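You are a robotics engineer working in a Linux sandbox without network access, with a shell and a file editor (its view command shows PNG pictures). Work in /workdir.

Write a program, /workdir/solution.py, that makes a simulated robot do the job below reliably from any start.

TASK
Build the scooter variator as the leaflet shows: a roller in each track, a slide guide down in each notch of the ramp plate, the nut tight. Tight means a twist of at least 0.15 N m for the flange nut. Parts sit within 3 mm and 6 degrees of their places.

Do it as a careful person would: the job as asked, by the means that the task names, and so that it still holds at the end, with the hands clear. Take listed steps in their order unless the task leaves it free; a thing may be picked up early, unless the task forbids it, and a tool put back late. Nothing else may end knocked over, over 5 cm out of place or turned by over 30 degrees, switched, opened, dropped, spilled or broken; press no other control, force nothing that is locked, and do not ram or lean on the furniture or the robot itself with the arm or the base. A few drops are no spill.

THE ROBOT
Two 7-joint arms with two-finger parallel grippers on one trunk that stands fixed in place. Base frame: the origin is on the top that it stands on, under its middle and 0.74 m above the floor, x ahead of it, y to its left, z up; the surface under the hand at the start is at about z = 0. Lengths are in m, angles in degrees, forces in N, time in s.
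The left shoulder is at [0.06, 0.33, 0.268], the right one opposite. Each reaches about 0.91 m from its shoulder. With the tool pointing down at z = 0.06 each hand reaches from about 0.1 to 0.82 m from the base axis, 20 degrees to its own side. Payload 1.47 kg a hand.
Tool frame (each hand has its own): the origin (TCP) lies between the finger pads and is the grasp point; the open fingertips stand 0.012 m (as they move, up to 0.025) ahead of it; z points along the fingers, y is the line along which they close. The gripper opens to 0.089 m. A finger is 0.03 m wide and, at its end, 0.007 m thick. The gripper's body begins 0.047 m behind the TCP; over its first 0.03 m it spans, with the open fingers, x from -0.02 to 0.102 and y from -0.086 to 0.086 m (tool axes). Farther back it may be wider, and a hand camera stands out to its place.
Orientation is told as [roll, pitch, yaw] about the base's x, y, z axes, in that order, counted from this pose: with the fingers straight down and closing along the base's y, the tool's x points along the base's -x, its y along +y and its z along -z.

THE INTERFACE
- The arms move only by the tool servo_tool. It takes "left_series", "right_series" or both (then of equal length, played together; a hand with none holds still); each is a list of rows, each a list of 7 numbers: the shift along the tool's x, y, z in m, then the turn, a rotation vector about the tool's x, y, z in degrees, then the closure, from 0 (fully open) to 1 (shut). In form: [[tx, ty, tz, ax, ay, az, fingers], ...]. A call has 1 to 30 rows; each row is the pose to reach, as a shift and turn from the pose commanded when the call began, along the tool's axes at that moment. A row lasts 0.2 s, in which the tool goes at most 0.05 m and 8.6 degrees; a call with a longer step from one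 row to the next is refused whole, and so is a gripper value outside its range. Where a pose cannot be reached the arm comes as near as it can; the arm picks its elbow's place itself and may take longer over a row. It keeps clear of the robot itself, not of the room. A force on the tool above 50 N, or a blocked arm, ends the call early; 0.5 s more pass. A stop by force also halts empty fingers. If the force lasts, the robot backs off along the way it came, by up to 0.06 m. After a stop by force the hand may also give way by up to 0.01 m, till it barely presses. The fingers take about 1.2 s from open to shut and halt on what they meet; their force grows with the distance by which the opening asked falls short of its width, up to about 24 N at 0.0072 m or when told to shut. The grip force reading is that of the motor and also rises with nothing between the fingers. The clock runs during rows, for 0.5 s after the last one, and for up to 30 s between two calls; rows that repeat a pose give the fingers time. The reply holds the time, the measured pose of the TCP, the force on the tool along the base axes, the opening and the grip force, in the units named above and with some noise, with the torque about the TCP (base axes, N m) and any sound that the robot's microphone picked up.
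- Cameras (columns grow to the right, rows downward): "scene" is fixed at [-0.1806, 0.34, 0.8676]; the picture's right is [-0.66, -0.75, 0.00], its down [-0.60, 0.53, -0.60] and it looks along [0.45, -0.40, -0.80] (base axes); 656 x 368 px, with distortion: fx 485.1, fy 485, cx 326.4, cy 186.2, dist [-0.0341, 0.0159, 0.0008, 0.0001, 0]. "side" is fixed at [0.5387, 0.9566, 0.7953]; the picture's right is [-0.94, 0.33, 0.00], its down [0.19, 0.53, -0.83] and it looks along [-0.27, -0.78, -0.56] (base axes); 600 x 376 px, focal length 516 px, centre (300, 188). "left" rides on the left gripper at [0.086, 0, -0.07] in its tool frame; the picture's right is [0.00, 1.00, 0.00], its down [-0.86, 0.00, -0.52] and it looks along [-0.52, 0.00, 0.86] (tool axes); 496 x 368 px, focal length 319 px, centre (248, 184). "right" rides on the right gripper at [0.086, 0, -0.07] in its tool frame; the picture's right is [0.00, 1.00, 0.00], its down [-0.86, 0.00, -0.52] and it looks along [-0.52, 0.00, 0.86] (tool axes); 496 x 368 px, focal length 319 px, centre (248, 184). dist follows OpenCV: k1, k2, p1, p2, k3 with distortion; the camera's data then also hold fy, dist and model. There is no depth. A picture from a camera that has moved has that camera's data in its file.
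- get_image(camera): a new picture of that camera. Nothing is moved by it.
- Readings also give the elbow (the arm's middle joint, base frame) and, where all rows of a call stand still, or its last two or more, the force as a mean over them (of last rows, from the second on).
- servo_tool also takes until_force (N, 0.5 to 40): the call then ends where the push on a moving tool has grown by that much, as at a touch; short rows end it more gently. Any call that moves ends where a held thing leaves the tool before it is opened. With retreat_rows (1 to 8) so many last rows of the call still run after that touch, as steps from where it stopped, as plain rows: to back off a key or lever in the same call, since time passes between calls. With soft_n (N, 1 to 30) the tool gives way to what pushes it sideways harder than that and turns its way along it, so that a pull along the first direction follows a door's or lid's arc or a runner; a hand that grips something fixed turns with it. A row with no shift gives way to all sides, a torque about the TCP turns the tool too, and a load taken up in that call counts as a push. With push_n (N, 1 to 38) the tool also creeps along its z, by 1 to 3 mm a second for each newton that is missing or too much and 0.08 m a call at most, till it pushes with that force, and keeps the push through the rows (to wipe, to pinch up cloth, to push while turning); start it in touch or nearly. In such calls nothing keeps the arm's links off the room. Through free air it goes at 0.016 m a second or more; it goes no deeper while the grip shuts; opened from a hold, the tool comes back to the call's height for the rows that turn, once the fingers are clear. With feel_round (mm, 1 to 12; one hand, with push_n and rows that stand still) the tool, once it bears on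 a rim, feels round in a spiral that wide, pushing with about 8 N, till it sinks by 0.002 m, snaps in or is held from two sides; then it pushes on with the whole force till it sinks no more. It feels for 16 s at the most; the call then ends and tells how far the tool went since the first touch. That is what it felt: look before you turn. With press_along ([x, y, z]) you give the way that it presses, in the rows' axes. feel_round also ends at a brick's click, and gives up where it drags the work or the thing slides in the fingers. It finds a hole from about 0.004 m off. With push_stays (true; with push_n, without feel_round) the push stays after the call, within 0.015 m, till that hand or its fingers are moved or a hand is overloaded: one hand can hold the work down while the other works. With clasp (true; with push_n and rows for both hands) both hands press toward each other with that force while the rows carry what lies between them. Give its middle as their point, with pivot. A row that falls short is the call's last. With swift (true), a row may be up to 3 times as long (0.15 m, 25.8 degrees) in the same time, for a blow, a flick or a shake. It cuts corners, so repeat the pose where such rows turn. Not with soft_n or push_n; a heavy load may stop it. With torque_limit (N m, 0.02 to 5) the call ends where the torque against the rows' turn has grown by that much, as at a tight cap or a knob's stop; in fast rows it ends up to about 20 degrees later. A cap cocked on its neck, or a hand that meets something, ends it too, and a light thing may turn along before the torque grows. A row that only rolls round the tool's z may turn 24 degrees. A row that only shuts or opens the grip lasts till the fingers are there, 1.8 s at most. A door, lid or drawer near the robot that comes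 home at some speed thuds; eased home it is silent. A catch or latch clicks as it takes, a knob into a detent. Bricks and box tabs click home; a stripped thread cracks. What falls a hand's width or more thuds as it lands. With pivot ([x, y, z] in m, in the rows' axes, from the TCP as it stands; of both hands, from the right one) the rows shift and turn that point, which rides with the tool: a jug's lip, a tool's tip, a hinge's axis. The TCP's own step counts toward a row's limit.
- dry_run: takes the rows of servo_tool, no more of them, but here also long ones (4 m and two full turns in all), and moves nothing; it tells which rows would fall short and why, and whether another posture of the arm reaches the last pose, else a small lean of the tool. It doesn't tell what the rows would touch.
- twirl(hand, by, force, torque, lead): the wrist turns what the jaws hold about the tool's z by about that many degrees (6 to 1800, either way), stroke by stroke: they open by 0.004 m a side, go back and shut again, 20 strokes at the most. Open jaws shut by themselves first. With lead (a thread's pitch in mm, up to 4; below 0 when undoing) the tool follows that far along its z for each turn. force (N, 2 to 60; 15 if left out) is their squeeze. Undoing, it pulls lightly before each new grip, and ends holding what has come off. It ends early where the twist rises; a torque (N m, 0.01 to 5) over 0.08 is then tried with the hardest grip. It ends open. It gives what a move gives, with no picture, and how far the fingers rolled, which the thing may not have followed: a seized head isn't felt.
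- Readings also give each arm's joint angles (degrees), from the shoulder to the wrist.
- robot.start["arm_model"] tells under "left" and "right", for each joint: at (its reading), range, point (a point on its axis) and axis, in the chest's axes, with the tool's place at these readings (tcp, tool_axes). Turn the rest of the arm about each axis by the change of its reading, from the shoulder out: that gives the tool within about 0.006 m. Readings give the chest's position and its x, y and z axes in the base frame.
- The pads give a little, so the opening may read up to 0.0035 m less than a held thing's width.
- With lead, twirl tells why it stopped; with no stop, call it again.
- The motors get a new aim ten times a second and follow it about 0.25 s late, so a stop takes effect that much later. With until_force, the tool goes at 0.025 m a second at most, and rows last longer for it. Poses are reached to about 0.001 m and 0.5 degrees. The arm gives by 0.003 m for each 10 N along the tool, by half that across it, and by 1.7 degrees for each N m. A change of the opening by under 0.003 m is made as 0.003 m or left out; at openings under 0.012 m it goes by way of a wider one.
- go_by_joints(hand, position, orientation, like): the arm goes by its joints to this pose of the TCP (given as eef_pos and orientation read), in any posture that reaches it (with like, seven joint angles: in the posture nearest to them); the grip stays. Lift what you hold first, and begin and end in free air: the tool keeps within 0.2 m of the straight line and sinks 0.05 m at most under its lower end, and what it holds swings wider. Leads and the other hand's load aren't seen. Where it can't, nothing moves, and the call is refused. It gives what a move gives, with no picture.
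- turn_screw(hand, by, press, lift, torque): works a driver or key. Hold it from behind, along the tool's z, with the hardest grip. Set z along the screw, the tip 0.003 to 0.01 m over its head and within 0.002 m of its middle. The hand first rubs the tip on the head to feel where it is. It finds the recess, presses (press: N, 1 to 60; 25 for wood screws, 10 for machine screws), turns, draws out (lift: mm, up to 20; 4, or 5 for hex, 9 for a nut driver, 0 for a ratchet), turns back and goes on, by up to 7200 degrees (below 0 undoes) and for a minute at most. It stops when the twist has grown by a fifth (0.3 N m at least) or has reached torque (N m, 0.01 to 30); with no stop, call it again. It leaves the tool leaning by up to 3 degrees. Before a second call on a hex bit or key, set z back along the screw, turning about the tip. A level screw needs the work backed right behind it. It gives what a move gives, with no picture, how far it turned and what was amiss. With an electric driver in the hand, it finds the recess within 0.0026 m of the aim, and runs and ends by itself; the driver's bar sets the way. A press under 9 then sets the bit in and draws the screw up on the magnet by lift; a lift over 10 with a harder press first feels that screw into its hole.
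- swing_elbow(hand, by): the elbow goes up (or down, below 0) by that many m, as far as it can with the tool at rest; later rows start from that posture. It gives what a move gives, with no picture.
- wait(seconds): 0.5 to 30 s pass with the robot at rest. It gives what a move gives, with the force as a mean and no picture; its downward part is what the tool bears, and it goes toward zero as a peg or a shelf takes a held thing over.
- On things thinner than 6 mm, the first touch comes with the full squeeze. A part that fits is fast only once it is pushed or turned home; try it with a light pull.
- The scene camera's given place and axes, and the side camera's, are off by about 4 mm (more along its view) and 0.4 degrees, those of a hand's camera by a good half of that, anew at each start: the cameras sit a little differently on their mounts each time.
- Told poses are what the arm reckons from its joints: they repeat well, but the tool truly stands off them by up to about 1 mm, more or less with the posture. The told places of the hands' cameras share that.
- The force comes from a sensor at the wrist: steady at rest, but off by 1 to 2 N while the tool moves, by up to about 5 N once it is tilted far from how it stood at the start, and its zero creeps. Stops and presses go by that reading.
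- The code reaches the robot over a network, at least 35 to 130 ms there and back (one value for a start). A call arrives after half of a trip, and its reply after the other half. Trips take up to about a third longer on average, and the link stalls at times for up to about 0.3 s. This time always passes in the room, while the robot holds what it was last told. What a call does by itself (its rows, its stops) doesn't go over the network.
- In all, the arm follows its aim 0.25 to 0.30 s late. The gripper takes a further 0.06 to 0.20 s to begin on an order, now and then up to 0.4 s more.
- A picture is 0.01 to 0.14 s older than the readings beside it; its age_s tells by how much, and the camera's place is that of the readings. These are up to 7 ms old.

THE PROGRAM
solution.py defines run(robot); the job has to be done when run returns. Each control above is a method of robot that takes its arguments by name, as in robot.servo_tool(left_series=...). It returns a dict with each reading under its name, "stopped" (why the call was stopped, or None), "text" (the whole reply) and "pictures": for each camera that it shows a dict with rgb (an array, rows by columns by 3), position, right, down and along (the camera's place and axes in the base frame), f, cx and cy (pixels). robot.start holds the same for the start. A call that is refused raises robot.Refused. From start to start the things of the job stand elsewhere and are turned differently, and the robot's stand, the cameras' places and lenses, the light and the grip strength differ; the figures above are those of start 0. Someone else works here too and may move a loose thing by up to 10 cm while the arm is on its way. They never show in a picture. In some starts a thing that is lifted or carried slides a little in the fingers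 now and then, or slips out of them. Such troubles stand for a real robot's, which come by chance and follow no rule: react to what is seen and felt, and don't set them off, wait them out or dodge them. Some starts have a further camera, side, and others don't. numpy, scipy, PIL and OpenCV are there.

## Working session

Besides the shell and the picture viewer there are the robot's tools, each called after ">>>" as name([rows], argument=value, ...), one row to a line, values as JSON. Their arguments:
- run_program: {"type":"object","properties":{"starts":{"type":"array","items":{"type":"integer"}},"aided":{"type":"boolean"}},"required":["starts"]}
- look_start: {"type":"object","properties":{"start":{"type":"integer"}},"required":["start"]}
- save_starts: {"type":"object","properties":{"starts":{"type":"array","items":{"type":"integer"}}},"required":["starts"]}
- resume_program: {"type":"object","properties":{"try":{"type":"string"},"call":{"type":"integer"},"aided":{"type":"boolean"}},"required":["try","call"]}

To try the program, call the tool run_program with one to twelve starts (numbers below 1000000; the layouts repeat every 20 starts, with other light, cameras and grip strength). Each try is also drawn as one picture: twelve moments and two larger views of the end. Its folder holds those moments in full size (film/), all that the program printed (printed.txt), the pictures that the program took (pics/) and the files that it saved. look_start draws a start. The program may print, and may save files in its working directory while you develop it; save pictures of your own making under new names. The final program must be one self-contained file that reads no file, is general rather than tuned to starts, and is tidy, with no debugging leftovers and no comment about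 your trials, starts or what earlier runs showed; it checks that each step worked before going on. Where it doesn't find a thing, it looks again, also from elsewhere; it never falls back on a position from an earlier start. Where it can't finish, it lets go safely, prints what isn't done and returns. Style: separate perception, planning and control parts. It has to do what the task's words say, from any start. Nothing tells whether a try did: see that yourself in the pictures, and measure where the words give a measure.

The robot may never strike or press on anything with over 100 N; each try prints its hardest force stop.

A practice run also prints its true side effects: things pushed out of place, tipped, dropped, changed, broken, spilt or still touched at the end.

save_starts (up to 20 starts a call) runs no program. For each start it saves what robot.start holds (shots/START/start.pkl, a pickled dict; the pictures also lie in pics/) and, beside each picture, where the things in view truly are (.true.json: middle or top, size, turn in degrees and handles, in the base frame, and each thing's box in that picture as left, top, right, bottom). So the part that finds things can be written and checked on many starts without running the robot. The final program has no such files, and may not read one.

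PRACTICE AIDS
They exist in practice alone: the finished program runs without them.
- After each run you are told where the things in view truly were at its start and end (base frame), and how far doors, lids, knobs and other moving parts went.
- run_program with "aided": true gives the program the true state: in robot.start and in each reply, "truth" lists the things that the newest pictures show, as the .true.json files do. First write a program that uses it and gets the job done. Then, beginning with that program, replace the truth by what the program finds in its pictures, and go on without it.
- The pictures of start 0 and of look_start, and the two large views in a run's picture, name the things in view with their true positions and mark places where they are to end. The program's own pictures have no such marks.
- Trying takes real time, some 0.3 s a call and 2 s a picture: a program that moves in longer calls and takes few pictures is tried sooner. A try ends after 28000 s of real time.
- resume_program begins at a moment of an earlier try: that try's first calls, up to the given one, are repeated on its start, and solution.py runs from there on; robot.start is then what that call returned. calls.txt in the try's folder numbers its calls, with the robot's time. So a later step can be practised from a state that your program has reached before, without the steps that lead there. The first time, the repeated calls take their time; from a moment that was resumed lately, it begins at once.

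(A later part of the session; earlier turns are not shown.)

View /workdir/runs/043_start103/film.png

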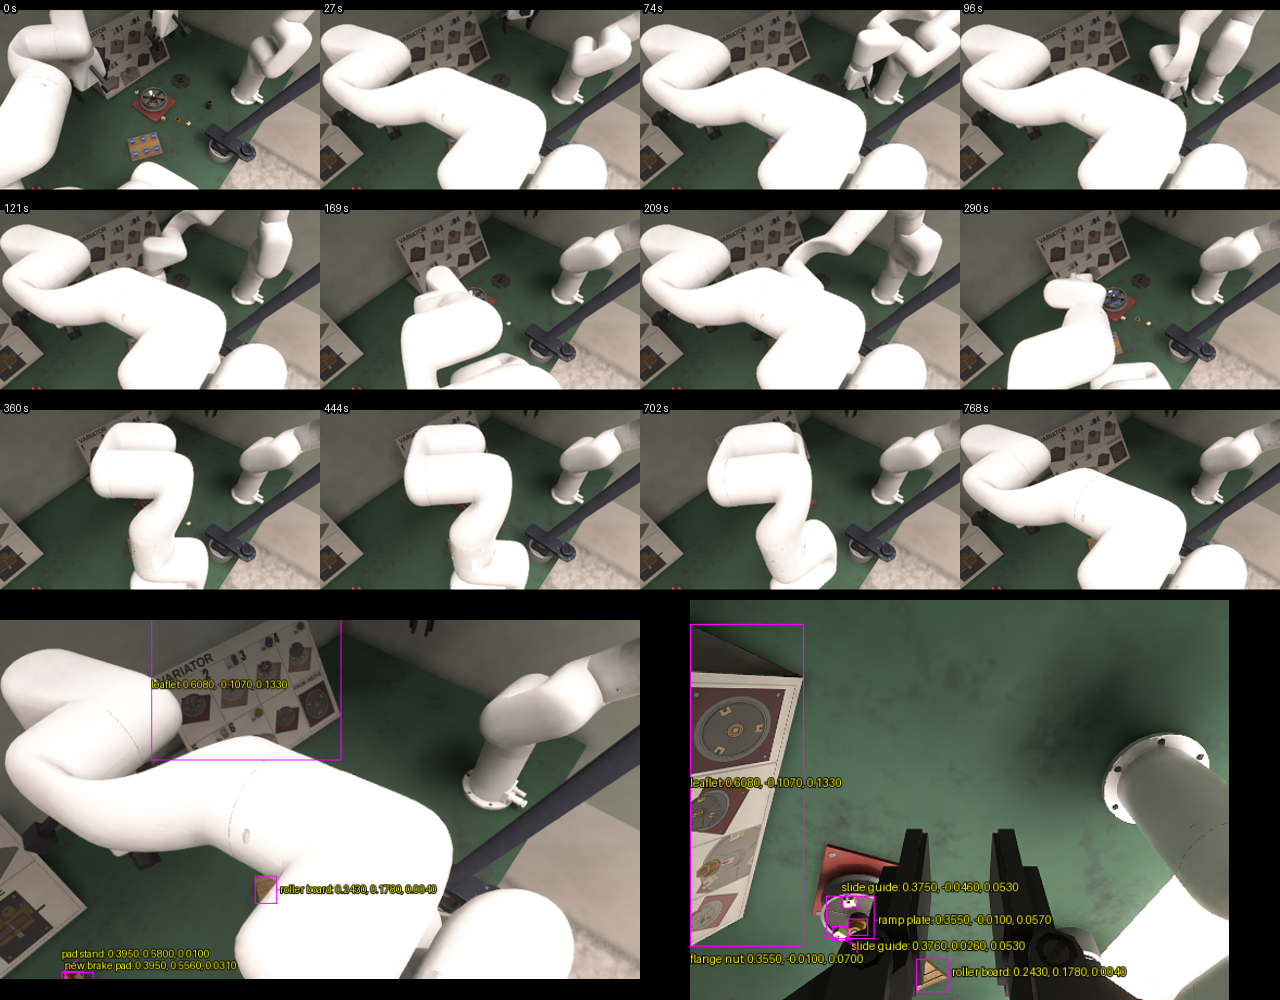

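```bash
cd /workdir && ls runs/043_start103 runs/043_start103/film; ls runs/043_start103/pics | grep png | tr '\n' ' '; echo; grep -n "" runs/043_start103/calls.txt | sed -n '1,12p' | cut -c1-200
```

```text
runs/043_start103:
calls.txt
film
film.png
pics
printed.txt
solution.py

runs/043_start103/film:
00_0s.png
01_27s.png
02_74s.png
03_96s.png
04_121s.png
05_169s.png
06_209s.png
07_290s.png
08_360s.png
09_444s.png
10_702s.png
11_768s.png
000_left.png 000_right.png 000_scene.png 000_side.png 004_left.png 006_left.png 009_left.png 011_left.png 014_right.png 016_right.png 019_right.png 021_right.png 024_left.png 026_left.png 029_left.png 031_left.png 035_right.png 038_right.png 040_right.png 043_right.png 047_right.png 061_right.png 066_right.png 081_right.png 090_right.png 093_right.png 097_left.png 101_left.png 106_left.png 112_left.png 119_left.png 121_left.png 124_left.png 128_left.png 132_left.png 138_left.png 150_left.png 152_left.png 157_right.png 160_right.png 164_right.png 170_right.png 179_right.png 181_right.png 185_left.png 191_right.png 195_right.png 203_right.png 210_right.png 212_right.png 215_left.png 227_left.png 231_left.png 244_left.png 253_left.png 255_left.png 258_left.png 262_left.png 266_left.png 271_left.png 280_left.png 282_left.png 284_left.png 286_left.png 291_right.png 294_right.png 298_right.png 303_right.png 309_right.png 313_right.png 315_right.png 319_left.png 323_left.png 327_left.png 332_left.png 339_left.png 341_left.png 344_left.png 349_right.png 354_right.png 359_right.png 367_right.png 369_right.png 372_left.png 377_left.png 382_left.png 396_left.png 412_left.png 414_left.png 417_left.png 419_left.png 422_left.png 425_left.png 429_left.png 434_left.png 446_left.png 448_left.png 
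1:1 4.9 s go_by_joints
2:2 7.2 s go_by_joints
3:3 7.3 s get_image
4:4 9.5 s go_by_joints
5:5 9.6 s get_image
6:6 14.5 s go_by_joints
7:7 14.6 s get_image
8:8 16.1 s go_by_joints
9:9 16.2 s get_image
10:10 20.1 s go_by_joints
11:11 20.2 s get_image
12:12 22.3 s go_by_joints
```

```bash
cd /workdir && cat > tmp/mt.py <<'E'
import sys
from PIL import Image, ImageDraw
out=sys.argv[1]; fs=sys.argv[2:]
ims=[Image.open(f).convert('RGB') for f in fs]
n=min(3,len(ims)); r=(len(ims)+n-1)//n
M=Image.new('RGB',(496*n,368*r))
for i,(im,f) in enumerate(zip(ims,fs)):
    ImageDraw.Draw(im).text((3,3),f[5:],fill=(255,255,0))
    M.paste(im,(496*(i%n),368*(i//n)))
M.save(out)
E
R=runs/043_start103/pics; python3 tmp/mt.py tmp/m.png $R/282_left.png $R/284_left.png $R/286_left.png $R/419_left.png $R/446_left.png $R/448_left.png; ls runs/043_start118/pics | grep png | tr '\n' ' '
```

```text
000_left.png 000_right.png 000_scene.png 000_side.png 004_left.png 006_left.png 009_left.png 011_left.png 014_right.png 016_right.png 019_right.png 021_right.png 024_left.png 026_left.png 029_left.png 031_left.png 035_right.png 038_right.png 040_right.png 043_right.png 048_left.png 052_left.png 057_left.png 063_left.png 073_left.png 076_left.png 088_left.png 092_left.png 097_left.png 111_left.png 123_left.png 125_left.png 129_left.png 135_right.png 139_right.png 144_right.png 151_right.png 153_right.png 157_left.png 169_left.png 173_left.png 187_left.png 197_left.png 199_left.png 203_left.png 205_left.png 221_left.png 239_left.png 243_left.png 247_left.png 252_left.png 259_left.png 261_left.png 272_left.png 276_left.png 280_left.png 294_left.png 302_left.png 304_left.png 309_right.png 314_left.png 318_left.png 324_left.png 332_left.png 334_left.png 336_left.png 338_left.png 343_right.png 346_right.png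 350_right.png 355_right.png 361_right.png 365_right.png 367_right.png 371_left.png 374_left.png 379_left.png 384_left.png 390_left.png 392_left.png 395_left.png 399_left.png 403_left.png 408_left.png 414_left.png 417_left.png 420_left.png 423_left.png 427_left.png 432_left.png 441_left.png 443_left.png 445_left.png 447_left.png 451_right.png 454_right.png 458_right.png 464_right.png 476_right.png 478_right.png 
```

View /workdir/tmp/m.png

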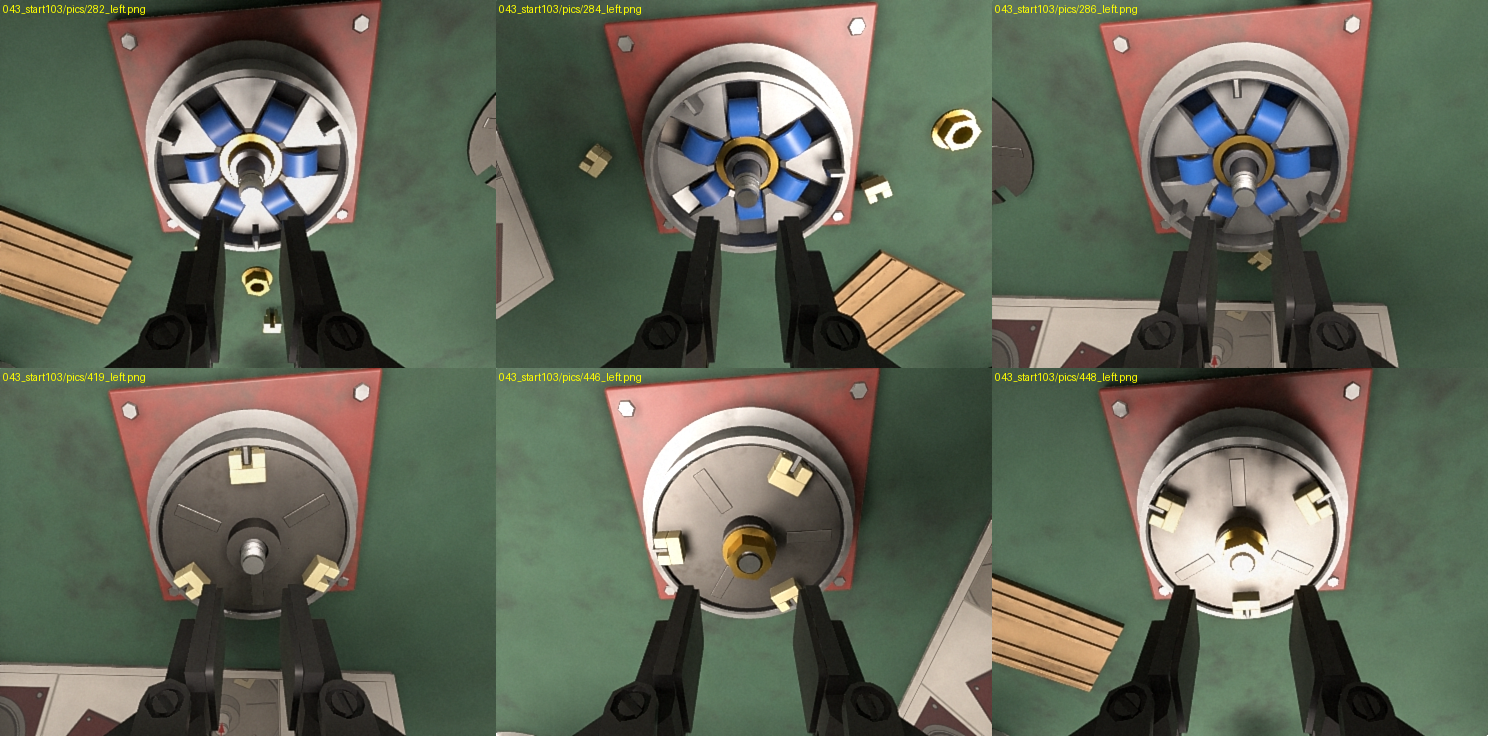

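```bash
cd /workdir && R=runs/043_start118/pics; python3 tmp/mt.py tmp/m.png $R/334_left.png $R/336_left.png $R/338_left.png $R/447_left.png $R/476_right.png $R/478_right.png; for s in 100 101 102 103 113 118; do grep -c twirl runs/043_start$s/calls.txt; done; grep twirl runs/043_start118/calls.txt
```

```text
3
3
3
3
3
3
422 690.0 s twirl
423 749.3 s twirl
424 792.4 s twirl
```

View /workdir/tmp/m.png

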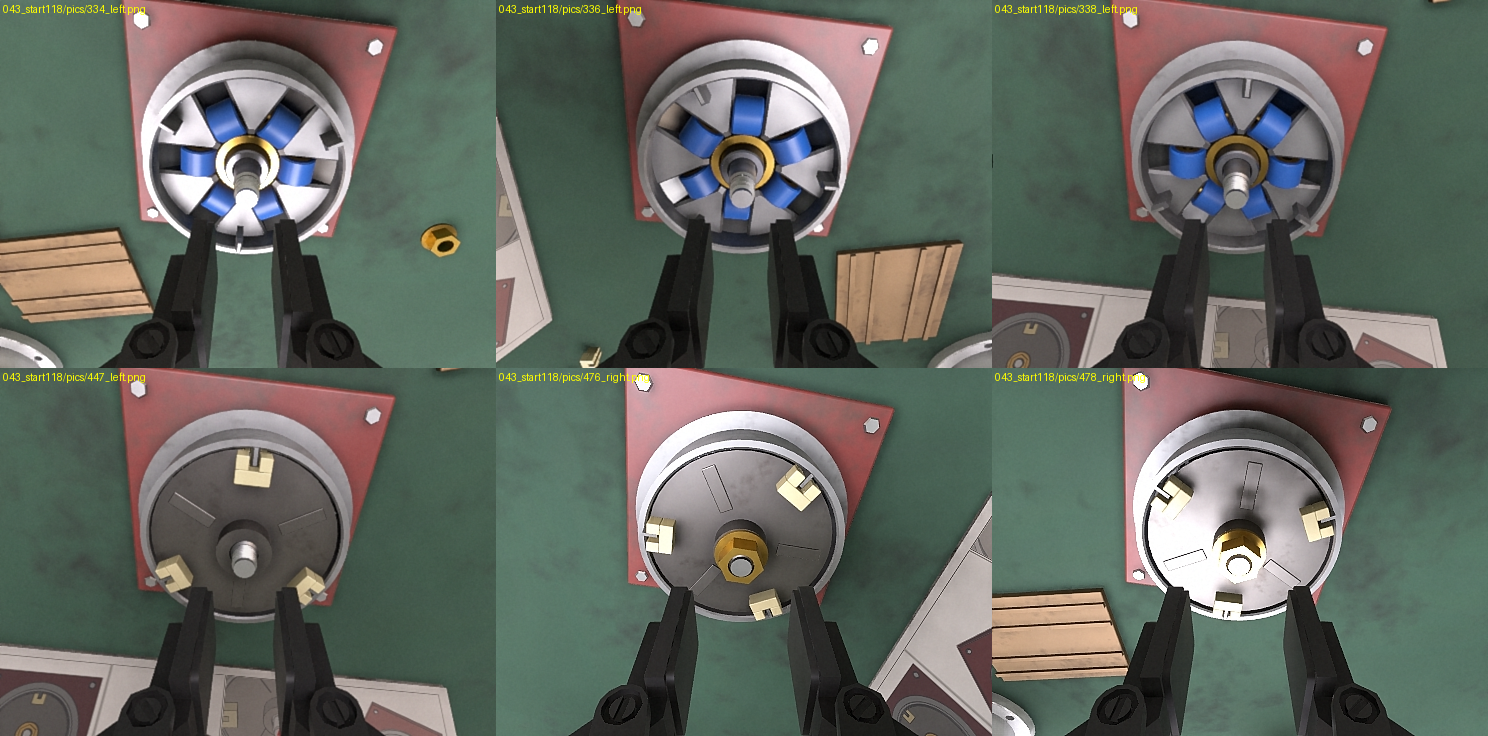

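>>> run_program(starts=[104,105,106,107,108,109,110])

```text
start 104: the program ran to its end; ended at 798 s after 439 calls; force stops 0; side effects: none; picture: runs/044_start104/film.png
truly, at the start (base frame, m): steel sleeve middle [0.394, -0.19, 0.021], turned -148.0 degrees; roller weight middle [0.281, 0.17, 0.016], turned -4.0 degrees; roller weight middle [0.278, 0.126, 0.016], turned -4.0 degrees; roller weight middle [0.275, 0.083, 0.016], turned -4.0 degrees; roller weight middle [0.339, 0.166, 0.016], turned 176.0 degrees; roller weight middle [0.336, 0.122, 0.016], turned 176.0 degrees; roller weight middle [0.332, 0.079, 0.016], turned 176.0 degrees; ramp plate middle [0.193, -0.283, 0.007], turned -77.0 degrees; slide guide middle [0.22, 0.005, 0.009], turned 177.0 degrees; slide guide middle [0.176, 0.239, 0.009], turned 0.0 degrees; slide guide middle [0.32, -0.007, 0.009], turned -131.0 degrees; flange nut middle [0.365, -0.1, 0.006], turned 16.0 degrees; leaflet middle [0.526, -0.098, 0.133], turned -90.0 degrees; roller board middle [0.307, 0.124, 0.004], turned -94.0 degrees; new brake pad middle [0.295, 0.456, 0.031], turned -90.0 degrees
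truly, at the end (base frame, m): steel sleeve middle [0.255, -0.11, 0.029], turned -124.0 degrees; roller weight middle [0.279, -0.124, 0.04], turned 150.0 degrees; roller weight middle [0.231, -0.097, 0.04], turned 150.0 degrees; roller weight middle [0.279, -0.096, 0.04], turned 30.0 degrees; roller weight middle [0.255, -0.137, 0.04], turned -91.0 degrees; roller weight middle [0.255, -0.083, 0.04], turned 91.0 degrees; roller weight middle [0.231, -0.124, 0.04], turned -150.0 degrees; ramp plate middle [0.255, -0.11, 0.057], turned -60.0 degrees; slide guide middle [0.214, -0.11, 0.053], turned -180.0 degrees; slide guide middle [0.276, -0.146, 0.053], turned -60.0 degrees; slide guide middle [0.276, -0.074, 0.053], turned 60.0 degrees; flange nut middle [0.255, -0.11, 0.07], turned -51.0 degrees; new brake pad middle [0.295, 0.456, 0.031], turned -90.0 degrees; new brake pad middle [0.295, 0.504, 0.031], turned 90.0 degrees; pad stand middle [0.295, 0.48, 0.01], turned -90.0 degrees; pad pin middle [0.175, 0.496, 0.016], turned -88.0 degrees
Setback: the flange nut slipped out of the fingers.
The variator is built and its nut is tight.

start 105: the program ran to its end; ended at 765 s after 398 calls; force stops 0; side effects: none; picture: runs/044_start105/film.png
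truly, at the start (base frame, m): steel sleeve middle [0.385, -0.2, 0.021], turned 53.0 degrees; roller weight middle [0.182, 0.182, 0.016], turned -13.0 degrees; roller weight middle [0.172, 0.139, 0.016], turned -13.0 degrees; roller weight middle [0.162, 0.096, 0.016], turned -13.0 degrees; roller weight middle [0.238, 0.169, 0.016], turned 167.0 degrees; roller weight middle [0.228, 0.126, 0.016], turned 167.0 degrees; roller weight middle [0.218, 0.083, 0.016], turned 167.0 degrees; ramp plate middle [0.255, -0.226, 0.007], turned 113.0 degrees; slide guide middle [0.501, 0.062, 0.009], turned 45.0 degrees; slide guide middle [0.402, 0.107, 0.009], turned 148.0 degrees; slide guide middle [0.492, 0.25, 0.009], turned 158.0 degrees; flange nut middle [0.157, -0.054, 0.006], turned 164.0 degrees; leaflet middle [0.624, -0.01, 0.133], turned -90.0 degrees; roller board middle [0.2, 0.132, 0.004], turned -103.0 degrees
truly, at the end (base frame, m): steel sleeve middle [0.355, -0.01, 0.029], turned 62.0 degrees; roller weight middle [0.379, 0.003, 0.04], turned -150.0 degrees; roller weight middle [0.331, 0.004, 0.04], turned -30.0 degrees; roller weight middle [0.331, -0.024, 0.04], turned 30.0 degrees; roller weight middle [0.379, -0.024, 0.04], turned -28.0 degrees; roller weight middle [0.355, -0.037, 0.04], turned -91.0 degrees; roller weight middle [0.356, 0.018, 0.04], turned 90.0 degrees; ramp plate middle [0.355, -0.01, 0.057], turned 60.0 degrees; slide guide middle [0.376, -0.046, 0.053], turned -60.0 degrees; slide guide middle [0.313, -0.01, 0.053], turned -180.0 degrees; slide guide middle [0.376, 0.026, 0.053], turned 61.0 degrees; flange nut middle [0.355, -0.01, 0.07], turned 130.0 degrees; new brake pad middle [0.395, 0.556, 0.031], turned -90.0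 degrees; pad stand middle [0.395, 0.58, 0.01], turned -90.0 degrees; new brake pad middle [0.395, 0.604, 0.031], turned 90.0 degrees; roller board middle [0.2, 0.132, 0.004], turned -103.0 degrees
Setback: the ramp plate isn't where it was seen.
The variator is built and its nut is tight.

start 106: the program ran to its end; ended at 892 s after 455 calls; force stops 0; side effects: none; picture: runs/044_start106/film.png
truly, at the start (base frame, m): steel sleeve middle [0.129, -0.1, 0.021], turned 58.0 degrees; roller weight middle [0.38, 0.272, 0.016], turned 10.0 degrees; roller weight middle [0.388, 0.229, 0.016], turned 10.0 degrees; roller weight middle [0.395, 0.185, 0.016], turned 10.0 degrees; roller weight middle [0.437, 0.282, 0.016], turned -170.0 degrees; roller weight middle [0.444, 0.238, 0.016], turned -170.0 degrees; roller weight middle [0.451, 0.195, 0.016], turned -170.0 degrees; ramp plate middle [0.319, -0.213, 0.007], turned -164.0 degrees; slide guide middle [0.378, 0.124, 0.009], turned -118.0 degrees; slide guide middle [0.269, 0.325, 0.009], turned 130.0 degrees; slide guide middle [0.158, 0.068, 0.009], turned -126.0 degrees; flange nut middle [0.27, -0.085, 0.006], turned -78.0 degrees; leaflet middle [0.601, 0.0, 0.133], turned -88.0 degrees; roller board middle [0.416, 0.234, 0.004], turned -80.0 degrees; new brake pad middle [0.395, 0.606, 0.031], turned -90.0 degrees; pad stand middle [0.395, 0.63, 0.01], turned -90.0 degrees
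truly, at the end (base frame, m): steel sleeve middle [0.355, 0.04, 0.029], turned 89.0 degrees; roller weight middle [0.331, 0.027, 0.04], turned 30.0 degrees; roller weight middle [0.355, 0.067, 0.04], turned -89.0 degrees; roller weight middle [0.379, 0.054, 0.04], turned 30.0 degrees; roller weight middle [0.355, 0.012, 0.04], turned 90.0 degrees; roller weight middle [0.379, 0.026, 0.04], turned -30.0 degrees; roller weight middle [0.331, 0.054, 0.04], turned 150.0 degrees; ramp plate middle [0.355, 0.039, 0.057], turned 180.0 degrees; slide guide middle [0.313, 0.04, 0.053], turned 179.0 degrees; slide guide middle [0.376, 0.004, 0.053], turned -60.0 degrees; slide guide middle [0.376, 0.076, 0.053], turned 60.0 degrees; flange nut middle [0.355, 0.04, 0.07], turned 165.0 degrees; roller board middle [0.416, 0.234, 0.004], turned -80.0 degrees; new brake pad middle [0.395, 0.606, 0.031], turned -90.0 degrees; pad stand middle [0.395, 0.63, 0.01], turned -90.0 degrees; new brake pad middle [0.395, 0.654, 0.031], turned 90.0 degrees
Setback: the ramp plate isn't where it was seen.
Setback: the flange nut slipped out of the fingers.
The variator is built and its nut is tight.

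start 107: the program ran to its end; ended at 724 s after 400 calls; force stops 0; side effects: none; picture: runs/044_start107/film.png
truly, at the start (base frame, m): steel sleeve middle [0.32, -0.102, 0.021], turned 63.0 degrees; roller weight middle [0.198, 0.219, 0.016], turned 27.0 degrees; roller weight middle [0.218, 0.18, 0.016], turned 27.0 degrees; roller weight middle [0.238, 0.141, 0.016], turned 27.0 degrees; roller weight middle [0.249, 0.245, 0.016], turned -153.0 degrees; roller weight middle [0.269, 0.206, 0.016], turned -153.0 degrees; roller weight middle [0.289, 0.167, 0.016], turned -153.0 degrees; ramp plate middle [0.388, -0.255, 0.007], turned -58.0 degrees; slide guide middle [0.347, 0.383, 0.009], turned 15.0 degrees; slide guide middle [0.483, 0.119, 0.009], turned 158.0 degrees; slide guide middle [0.473, -0.044, 0.009], turned -165.0 degrees; flange nut middle [0.135, -0.033, 0.006], turned -34.0 degrees; leaflet middle [0.619, -0.063, 0.133], turned -93.0 degrees; roller board middle [0.243, 0.193, 0.004], turned -63.0 degrees; new brake pad middle [0.395, 0.556, 0.031], turned -90.0 degrees
truly, at the end (base frame, m): steel sleeve middle [0.355, -0.01, 0.029], turned 79.0 degrees; roller weight middle [0.379, -0.024, 0.04], turned -30.0 degrees; roller weight middle [0.331, -0.024, 0.04], turned 30.0 degrees; roller weight middle [0.331, 0.004, 0.04], turned 150.0 degrees; roller weight middle [0.355, -0.037, 0.04], turned -88.0 degrees; ramp plate middle [0.355, -0.009, 0.057], turned -60.0 degrees; slide guide middle [0.376, -0.046, 0.053], turned -60.0 degrees; slide guide middle [0.313, -0.01, 0.053], turned -180.0 degrees; slide guide middle [0.376, 0.026, 0.054], turned 60.0 degrees; flange nut middle [0.355, -0.01,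 0.07], turned -44.0 degrees; roller board middle [0.243, 0.193, 0.004], turned -63.0 degrees
The variator is built and its nut is tight.

start 108: the program ran to its end; ended at 1174 s after 591 calls; force stops 0; side effects: none; picture: runs/044_start108/film.png
truly, at the start (base frame, m): steel sleeve middle [0.202, 0.006, 0.021], turned -79.0 degrees; roller weight middle [0.296, 0.105, 0.016], turned 11.0 degrees; roller weight middle [0.305, 0.062, 0.016], turned 11.0 degrees; roller weight middle [0.313, 0.019, 0.016], turned 11.0 degrees; roller weight middle [0.352, 0.116, 0.016], turned -169.0 degrees; roller weight middle [0.361, 0.073, 0.016], turned -169.0 degrees; roller weight middle [0.37, 0.03, 0.016], turned -169.0 degrees; ramp plate middle [0.238, -0.262, 0.007], turned -121.0 degrees; slide guide middle [0.186, 0.109, 0.009], turned 145.0 degrees; slide guide middle [0.477, -0.078, 0.009], turned 96.0 degrees; slide guide middle [0.445, 0.082, 0.009], turned -130.0 degrees; flange nut middle [0.24, -0.066, 0.006], turned -52.0 degrees; leaflet middle [0.627, -0.098, 0.133], turned -89.0 degrees; roller board middle [0.333, 0.068, 0.004], turned -79.0 degrees
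truly, at the end (base frame, m): steel sleeve middle [0.355, -0.11, 0.029], turned 166.0 degrees; roller weight middle [0.331, -0.124, 0.04], turned 30.0 degrees; roller weight middle [0.379, -0.123, 0.04], turned 149.0 degrees; roller weight middle [0.355, -0.082, 0.04], turned 90.0 degrees; roller weight middle [0.379, -0.097, 0.04], turned 30.0 degrees; roller weight middle [0.331, -0.096, 0.04], turned 150.0 degrees; roller weight middle [0.355, -0.137, 0.04], turned 90.0 degrees; ramp plate middle [0.355, -0.11, 0.057], turned -180.0 degrees; slide guide middle [0.376, -0.146, 0.053], turned -60.0 degrees; slide guide middle [0.375, -0.074, 0.053], turned 59.0 degrees; slide guide middle [0.313, -0.11, 0.053], turned 180.0 degrees; flange nut middle [0.355, -0.11, 0.07], turned 138.0 degrees; leaflet middle [0.623, 0.57, 0.133], turned -90.0 degrees; roller board middle [0.333, 0.068, 0.004], turned -79.0 degrees
Setback: the sleeve slipped out of the fingers.
Setback: the sleeve slipped out of the fingers.
Setback: the fingers missed the sleeve.
The variator is built and its nut is tight.

start 109: the program ran to its end; ended at 896 s after 441 calls; force stops 0; side effects: none; picture: runs/044_start109/film.png
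truly, at the start (base frame, m): steel sleeve middle [0.233, 0.063, 0.021], turned -5.0 degrees; roller weight middle [0.35, 0.103, 0.016], turned -9.0 degrees; roller weight middle [0.343, 0.06, 0.016], turned -9.0 degrees; roller weight middle [0.336, 0.016, 0.016], turned -9.0 degrees; roller weight middle [0.407, 0.094, 0.016], turned 171.0 degrees; roller weight middle [0.399, 0.05, 0.016], turned 171.0 degrees; roller weight middle [0.392, 0.007, 0.016], turned 171.0 degrees; ramp plate middle [0.247, -0.275, 0.007], turned -158.0 degrees; slide guide middle [0.483, -0.021, 0.009], turned -76.0 degrees; slide guide middle [0.214, -0.02, 0.009], turned -119.0 degrees; slide guide middle [0.456, 0.084, 0.009], turned -45.0 degrees; flange nut middle [0.486, -0.15, 0.006], turned -16.0 degrees; roller board middle [0.371, 0.055, 0.004], turned -99.0 degrees; leaflet middle [0.627, -0.132, 0.133], turned -90.0 degrees; new brake pad middle [0.395, 0.456, 0.031], turned -90.0 degrees; pad stand middle [0.395, 0.48, 0.01], turned -90.0 degrees
truly, at the end (base frame, m): steel sleeve middle [0.355, -0.11, 0.029], turned 32.0 degrees; roller weight middle [0.355, -0.137, 0.04], turned -90.0 degrees; roller weight middle [0.355, -0.083, 0.04], turned -90.0 degrees; roller weight middle [0.331, -0.124, 0.04], turned 30.0 degrees; roller weight middle [0.331, -0.096, 0.04], turned 150.0 degrees; roller weight middle [0.379, -0.124, 0.04], turned -29.0 degrees; roller weight middle [0.379, -0.096, 0.04], turned -150.0 degrees; ramp plate middle [0.355, -0.11, 0.057], turned -60.0 degrees; slide guide middle [0.376, -0.074, 0.053], turned 60.0 degrees; slide guide middle [0.314, -0.11, 0.053], turned -180.0 degrees; slide guide middle [0.376, -0.146, 0.053], turned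 -60.0 degrees; flange nut middle [0.355, -0.11, 0.07], turned 13.0 degrees; leaflet middle [0.623, 0.57, 0.133], turned -90.0 degrees; leaflet middle [0.627, -0.132, 0.133], turned -90.0 degrees; roller board middle [0.371, 0.055, 0.004], turned -99.0 degrees
Setback: the roller isn't where it was seen.
Setback: the flange nut slipped out of the fingers.
The variator is built and its nut is tight.

start 110: the program ran to its end; ended at 660 s after 337 calls; force stops 0; side effects: none; picture: runs/044_start110/film.png
truly, at the start (base frame, m): steel sleeve middle [0.155, -0.057, 0.021], turned 48.0 degrees; roller weight middle [0.288, 0.15, 0.016], turned 30.0 degrees; roller weight middle [0.311, 0.112, 0.016], turned 30.0 degrees; roller weight middle [0.333, 0.074, 0.016], turned 30.0 degrees; roller weight middle [0.338, 0.179, 0.016], turned -150.0 degrees; roller weight middle [0.36, 0.141, 0.016], turned -150.0 degrees; roller weight middle [0.382, 0.103, 0.016], turned -150.0 degrees; ramp plate middle [0.39, -0.336, 0.007], turned -74.0 degrees; slide guide middle [0.497, -0.149, 0.009], turned -68.0 degrees; slide guide middle [0.496, -0.046, 0.009], turned 175.0 degrees; slide guide middle [0.369, 0.002, 0.009], turned -104.0 degrees; flange nut middle [0.286, -0.257, 0.006], turned 16.0 degrees; roller board middle [0.335, 0.127, 0.004], turned -60.0 degrees; leaflet middle [0.628, -0.081, 0.133], turned -90.0 degrees; new brake pad middle [0.395, 0.456, 0.031], turned -90.0 degrees
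truly, at the end (base frame, m): steel sleeve middle [0.355, -0.11, 0.029], turned -4.0 degrees; roller weight middle [0.379, -0.123, 0.04], turned -29.0 degrees; roller weight middle [0.355, -0.137, 0.04], turned 89.0 degrees; roller weight middle [0.379, -0.097, 0.04], turned 30.0 degrees; roller weight middle [0.331, -0.096, 0.04], turned 150.0 degrees; roller weight middle [0.355, -0.082, 0.04], turned -90.0 degrees; roller weight middle [0.331, -0.123, 0.04], turned -151.0 degrees; ramp plate middle [0.355, -0.11, 0.057], turned -61.0 degrees; slide guide middle [0.376, -0.074, 0.053], turned 60.0 degrees; slide guide middle [0.376, -0.146, 0.053], turned -61.0 degrees; slide guide middle [0.313, -0.11, 0.053], turned 180.0 degrees; flange nut middle [0.355, -0.11, 0.07], turned 75.0 degrees; roller board middle [0.335, 0.127, 0.004], turned -60.0 degrees; leaflet middle [0.624, 0.57, 0.133], turned -90.0 degrees
The variator is built and its nut is tight.
```

```bash
cd /workdir && cat > dev/chk.py <<'E'
"""montage of roller check pictures and last pictures of runs"""
import sys,os,re
from PIL import Image, ImageDraw
import numpy as np, cv2
rows=[]
for r in sys.argv[1:]:
    d=f'runs/{r}/pics'
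    fs=sorted(f for f in os.listdir(d) if f.endswith('png') and not f.startswith('000'))
    best=None
    for f in fs:
        a=np.array(Image.open(f'{d}/{f}').convert('RGB'))
        h=cv2.cvtColor(a,cv2.COLOR_RGB2HSV)
        b=((h[...,0]>100)&(h[...,0]<125)&(h[...,1]>120)&(h[...,2]>60))[70:240,160:340].sum()
        if b>2500: best=f
    rows.append([f'{d}/{best}',f'{d}/{fs[-2]}',f'{d}/{fs[-1]}'])
M=Image.new('RGB',(300*len(rows),280*3))
for i,row in enumerate(rows):
    for j,f in enumerate(row):
        im=Image.open(f).convert('RGB').crop((98,10,398,290))
        ImageDraw.Draw(im).text((3,3),f[5:],fill=(255,255,0))
        M.paste(im,(300*i,280*j))
M.save('tmp/m.png')
E
python3 dev/chk.py 044_start107 044_start108 044_start104 044_start106 044_start109; ls runs/044_start108/pics | grep png | head -75| tr '\n' ' '
```

```text
000_left.png 000_right.png 000_scene.png 000_side.png 004_left.png 006_left.png 009_left.png 011_left.png 014_right.png 016_right.png 019_right.png 021_right.png 024_left.png 026_left.png 029_left.png 031_left.png 035_right.png 037_right.png 040_right.png 043_right.png 047_right.png 051_right.png 055_right.png 062_left.png 064_left.png 067_left.png 069_left.png 073_right.png 075_right.png 078_right.png 080_right.png 082_right.png 085_right.png 087_right.png 089_right.png 093_right.png 095_right.png 105_left.png 111_left.png 113_left.png 115_left.png 117_left.png 120_left.png 122_left.png 124_left.png 127_left.png 129_left.png 134_right.png 136_right.png 138_right.png 140_right.png 143_right.png 145_right.png 147_right.png 149_right.png 152_right.png 155_left.png 157_left.png 159_left.png 162_left.png 166_left.png 170_right.png 179_left.png 190_left.png 192_left.png 201_right.png 212_right.png 215_left.png 229_left.png 232_left.png 234_left.png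 236_left.png 238_left.png 240_left.png 242_left.png 
```

View /workdir/tmp/m.png

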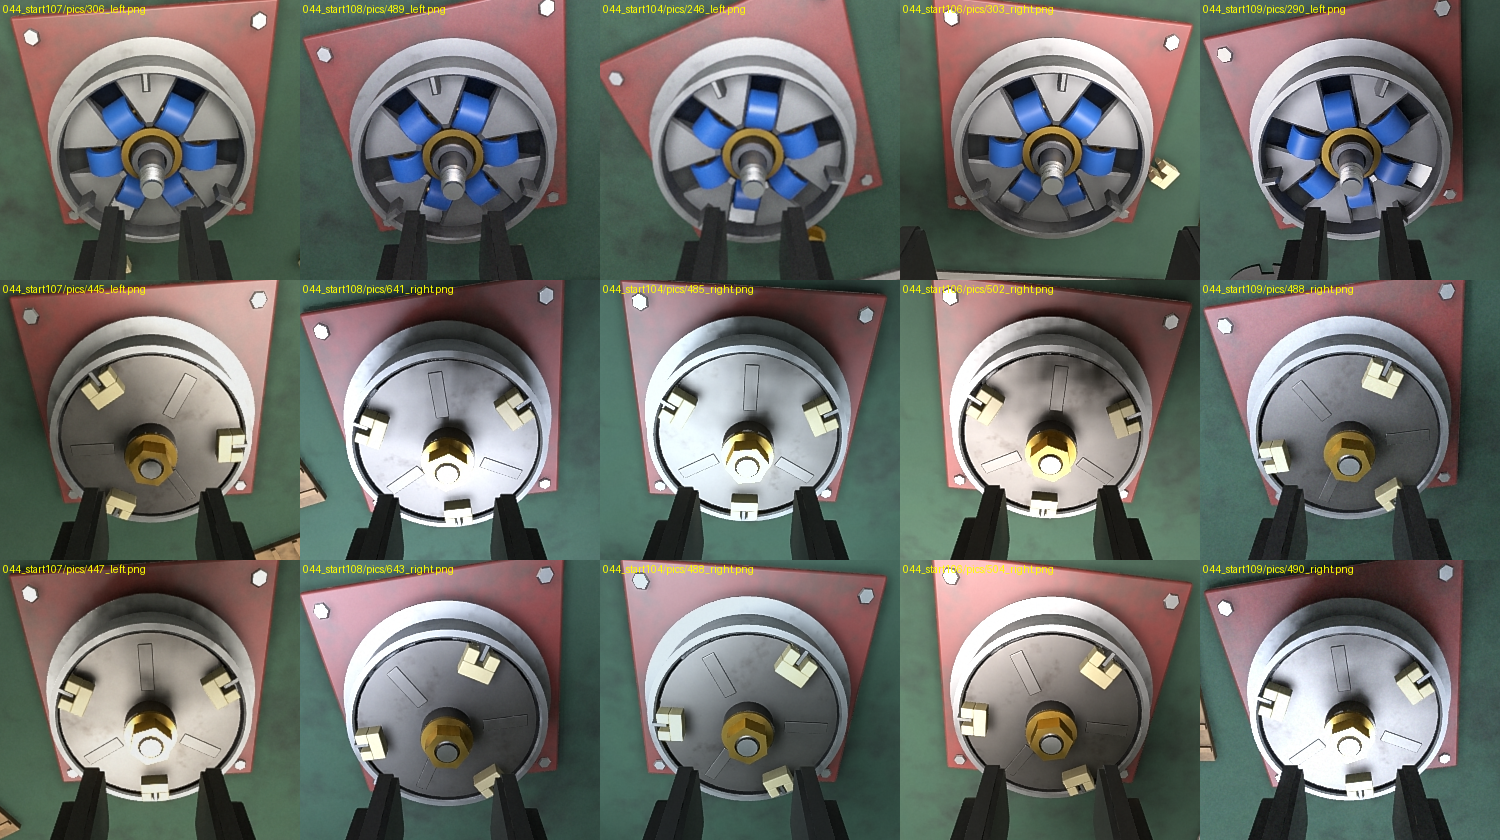

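```bash
cd /workdir && R=runs/044_start108/pics; python3 tmp/mt.py tmp/m.png $R/051_right.png $R/055_right.png $R/089_right.png $R/095_right.png $R/105_left.png $R/111_left.png $R/159_left.png $R/166_left.png $R/179_left.png $R/190_left.png $R/201_right.png $R/212_right.png; sed -n '36,230p' runs/044_start108/calls.txt | awk '{printf "%s:%s:%s ", $1,$2,$4}'; echo;  ls runs/044_start108/pics | grep png | sed -n '70,110p'| tr '\n' ' '
```

```text
36:74.7:servo_tool 37:74.7:get_image 38:76.4:go_by_joints 39:79.6:servo_tool 40:79.6:get_image 41:81.6:servo_tool 42:83.1:servo_tool 43:84.5:servo_tool 44:84.5:get_image 45:86.3:servo_tool 46:87.5:servo_tool 47:91.2:go_by_joints 48:95.0:go_by_joints 49:95.0:get_image 50:97.1:go_by_joints 51:97.1:get_image 52:102.0:go_by_joints 53:102.1:get_image 54:103.8:go_by_joints 55:103.8:get_image 56:107.7:go_by_joints 57:109.8:servo_tool 58:110.0:get_image 59:112.1:go_by_joints 60:112.2:get_image 61:117.1:go_by_joints 62:117.1:get_image 63:118.7:go_by_joints 64:118.7:get_image 65:121.1:go_by_joints 66:121.1:get_image 67:123.8:go_by_joints 68:123.9:get_image 69:126.6:go_by_joints 70:126.7:get_image 71:129.4:go_by_joints 72:129.4:get_image 73:144.9:go_by_joints 74:146.6:servo_tool 75:146.6:get_image 76:149.0:go_by_joints 77:149.1:get_image 78:154.3:go_by_joints 79:156.9:go_by_joints 80:158.5:servo_tool 81:161.2:servo_tool 82:162.3:servo_tool 83:164.2:servo_tool 84:165.4:servo_tool 85:165.5:get_image 86:167.1:servo_tool 87:168.6:servo_tool 88:172.5:go_by_joints 89:174.5:servo_tool 90:174.6:get_image 91:176.7:go_by_joints 92:176.7:get_image 93:181.6:go_by_joints 94:181.7:get_image 95:183.4:go_by_joints 96:183.4:get_image 97:186.6:go_by_joints 98:186.7:get_image 99:188.9:go_by_joints 100:189.0:get_image 101:194.7:go_by_joints 102:194.8:get_image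 103:196.5:go_by_joints 104:196.6:get_image 105:201.6:go_by_joints 106:201.7:get_image 107:204.7:go_by_joints 108:208.5:go_by_joints 109:210.2:servo_tool 110:210.2:get_image 111:212.3:go_by_joints 112:212.4:get_image 113:217.3:go_by_joints 114:217.3:get_image 115:218.8:go_by_joints 116:218.9:get_image 117:222.1:go_by_joints 118:222.2:get_image 119:224.4:go_by_joints 120:224.4:get_image 121:230.1:go_by_joints 122:230.2:get_image 123:231.8:go_by_joints 124:231.9:get_image 125:236.9:go_by_joints 126:237.0:get_image 127:240.1:go_by_joints 128:242.5:go_by_joints 129:242.5:get_image 130:245.2:go_by_joints 131:245.3:get_image 132:248.0:go_by_joints 133:248.0:get_image 134:250.7:go_by_joints 135:250.8:get_image 136:277.0:go_by_joints 137:279.4:servo_tool 138:279.5:get_image 139:284.6:go_by_joints 140:286.9:go_by_joints 141:288.5:servo_tool 142:288.6:get_image 143:292.6:go_by_joints 144:295.7:go_by_joints 145:296.6:servo_tool 146:299.5:servo_tool 147:300.5:servo_tool 148:302.3:servo_tool 149:303.9:servo_tool 150:304.0:get_image 151:305.7:servo_tool 152:307.1:servo_tool 153:309.7:go_by_joints 154:311.1:servo_tool 155:312.7:servo_tool 156:313.8:servo_tool 157:315.4:servo_tool 158:316.4:go_by_joints 159:317.8:servo_tool 160:317.9:get_image 161:320.2:go_by_joints 162:320.3:get_image 163:326.7:go_by_joints 164:332.1:go_by_joints 165:332.9:servo_tool 166:335.8:servo_tool 167:336.8:servo_tool 168:338.6:servo_tool 169:340.0:servo_tool 170:340.1:get_image 171:341.8:servo_tool 172:343.2:servo_tool 173:353.0:go_by_joints 174:354.4:servo_tool 175:356.1:servo_tool 176:357.3:servo_tool 177:358.9:servo_tool 178:360.0:go_by_joints 179:361.3:servo_tool 180:361.4:get_image 181:364.9:go_by_joints 182:367.1:go_by_joints 183:367.2:get_image 184:371.2:go_by_joints 185:373.7:go_by_joints 186:374.5:servo_tool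 187:377.2:servo_tool 188:378.2:servo_tool 189:380.2:servo_tool 190:381.6:servo_tool 191:383.1:servo_tool 192:384.5:servo_tool 193:387.2:go_by_joints 194:391.0:go_by_joints 195:392.6:servo_tool 196:392.7:get_image 197:394.8:go_by_joints 198:394.8:get_image 199:399.7:go_by_joints 200:399.8:get_image 201:401.3:go_by_joints 202:401.4:get_image 203:404.5:go_by_joints 204:404.6:get_image 205:406.8:go_by_joints 206:406.9:get_image 207:412.6:go_by_joints 208:412.6:get_image 209:414.4:go_by_joints 210:414.4:get_image 211:419.5:go_by_joints 212:419.6:get_image 213:422.6:go_by_joints 214:426.4:go_by_joints 215:428.0:servo_tool 216:428.1:get_image 217:430.1:go_by_joints 218:430.2:get_image 219:435.1:go_by_joints 220:435.1:get_image 221:436.6:go_by_joints 222:436.7:get_image 223:439.9:go_by_joints 224:439.9:get_image 225:442.2:go_by_joints 226:442.2:get_image 227:447.9:go_by_joints 228:448.0:get_image 229:450.4:go_by_joints 230:450.5:get_image 
232_left.png 234_left.png 236_left.png 238_left.png 240_left.png 242_left.png 244_left.png 247_left.png 251_right.png 253_right.png 255_right.png 257_right.png 259_right.png 262_right.png 264_right.png 266_right.png 268_right.png 270_right.png 272_right.png 275_right.png 277_right.png 282_left.png 284_left.png 292_right.png 305_left.png 308_left.png 313_left.png 318_left.png 325_left.png 327_left.png 330_left.png 334_left.png 338_left.png 343_left.png 351_left.png 353_left.png 356_left.png 360_left.png 364_left.png 369_left.png 379_left.png 
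```

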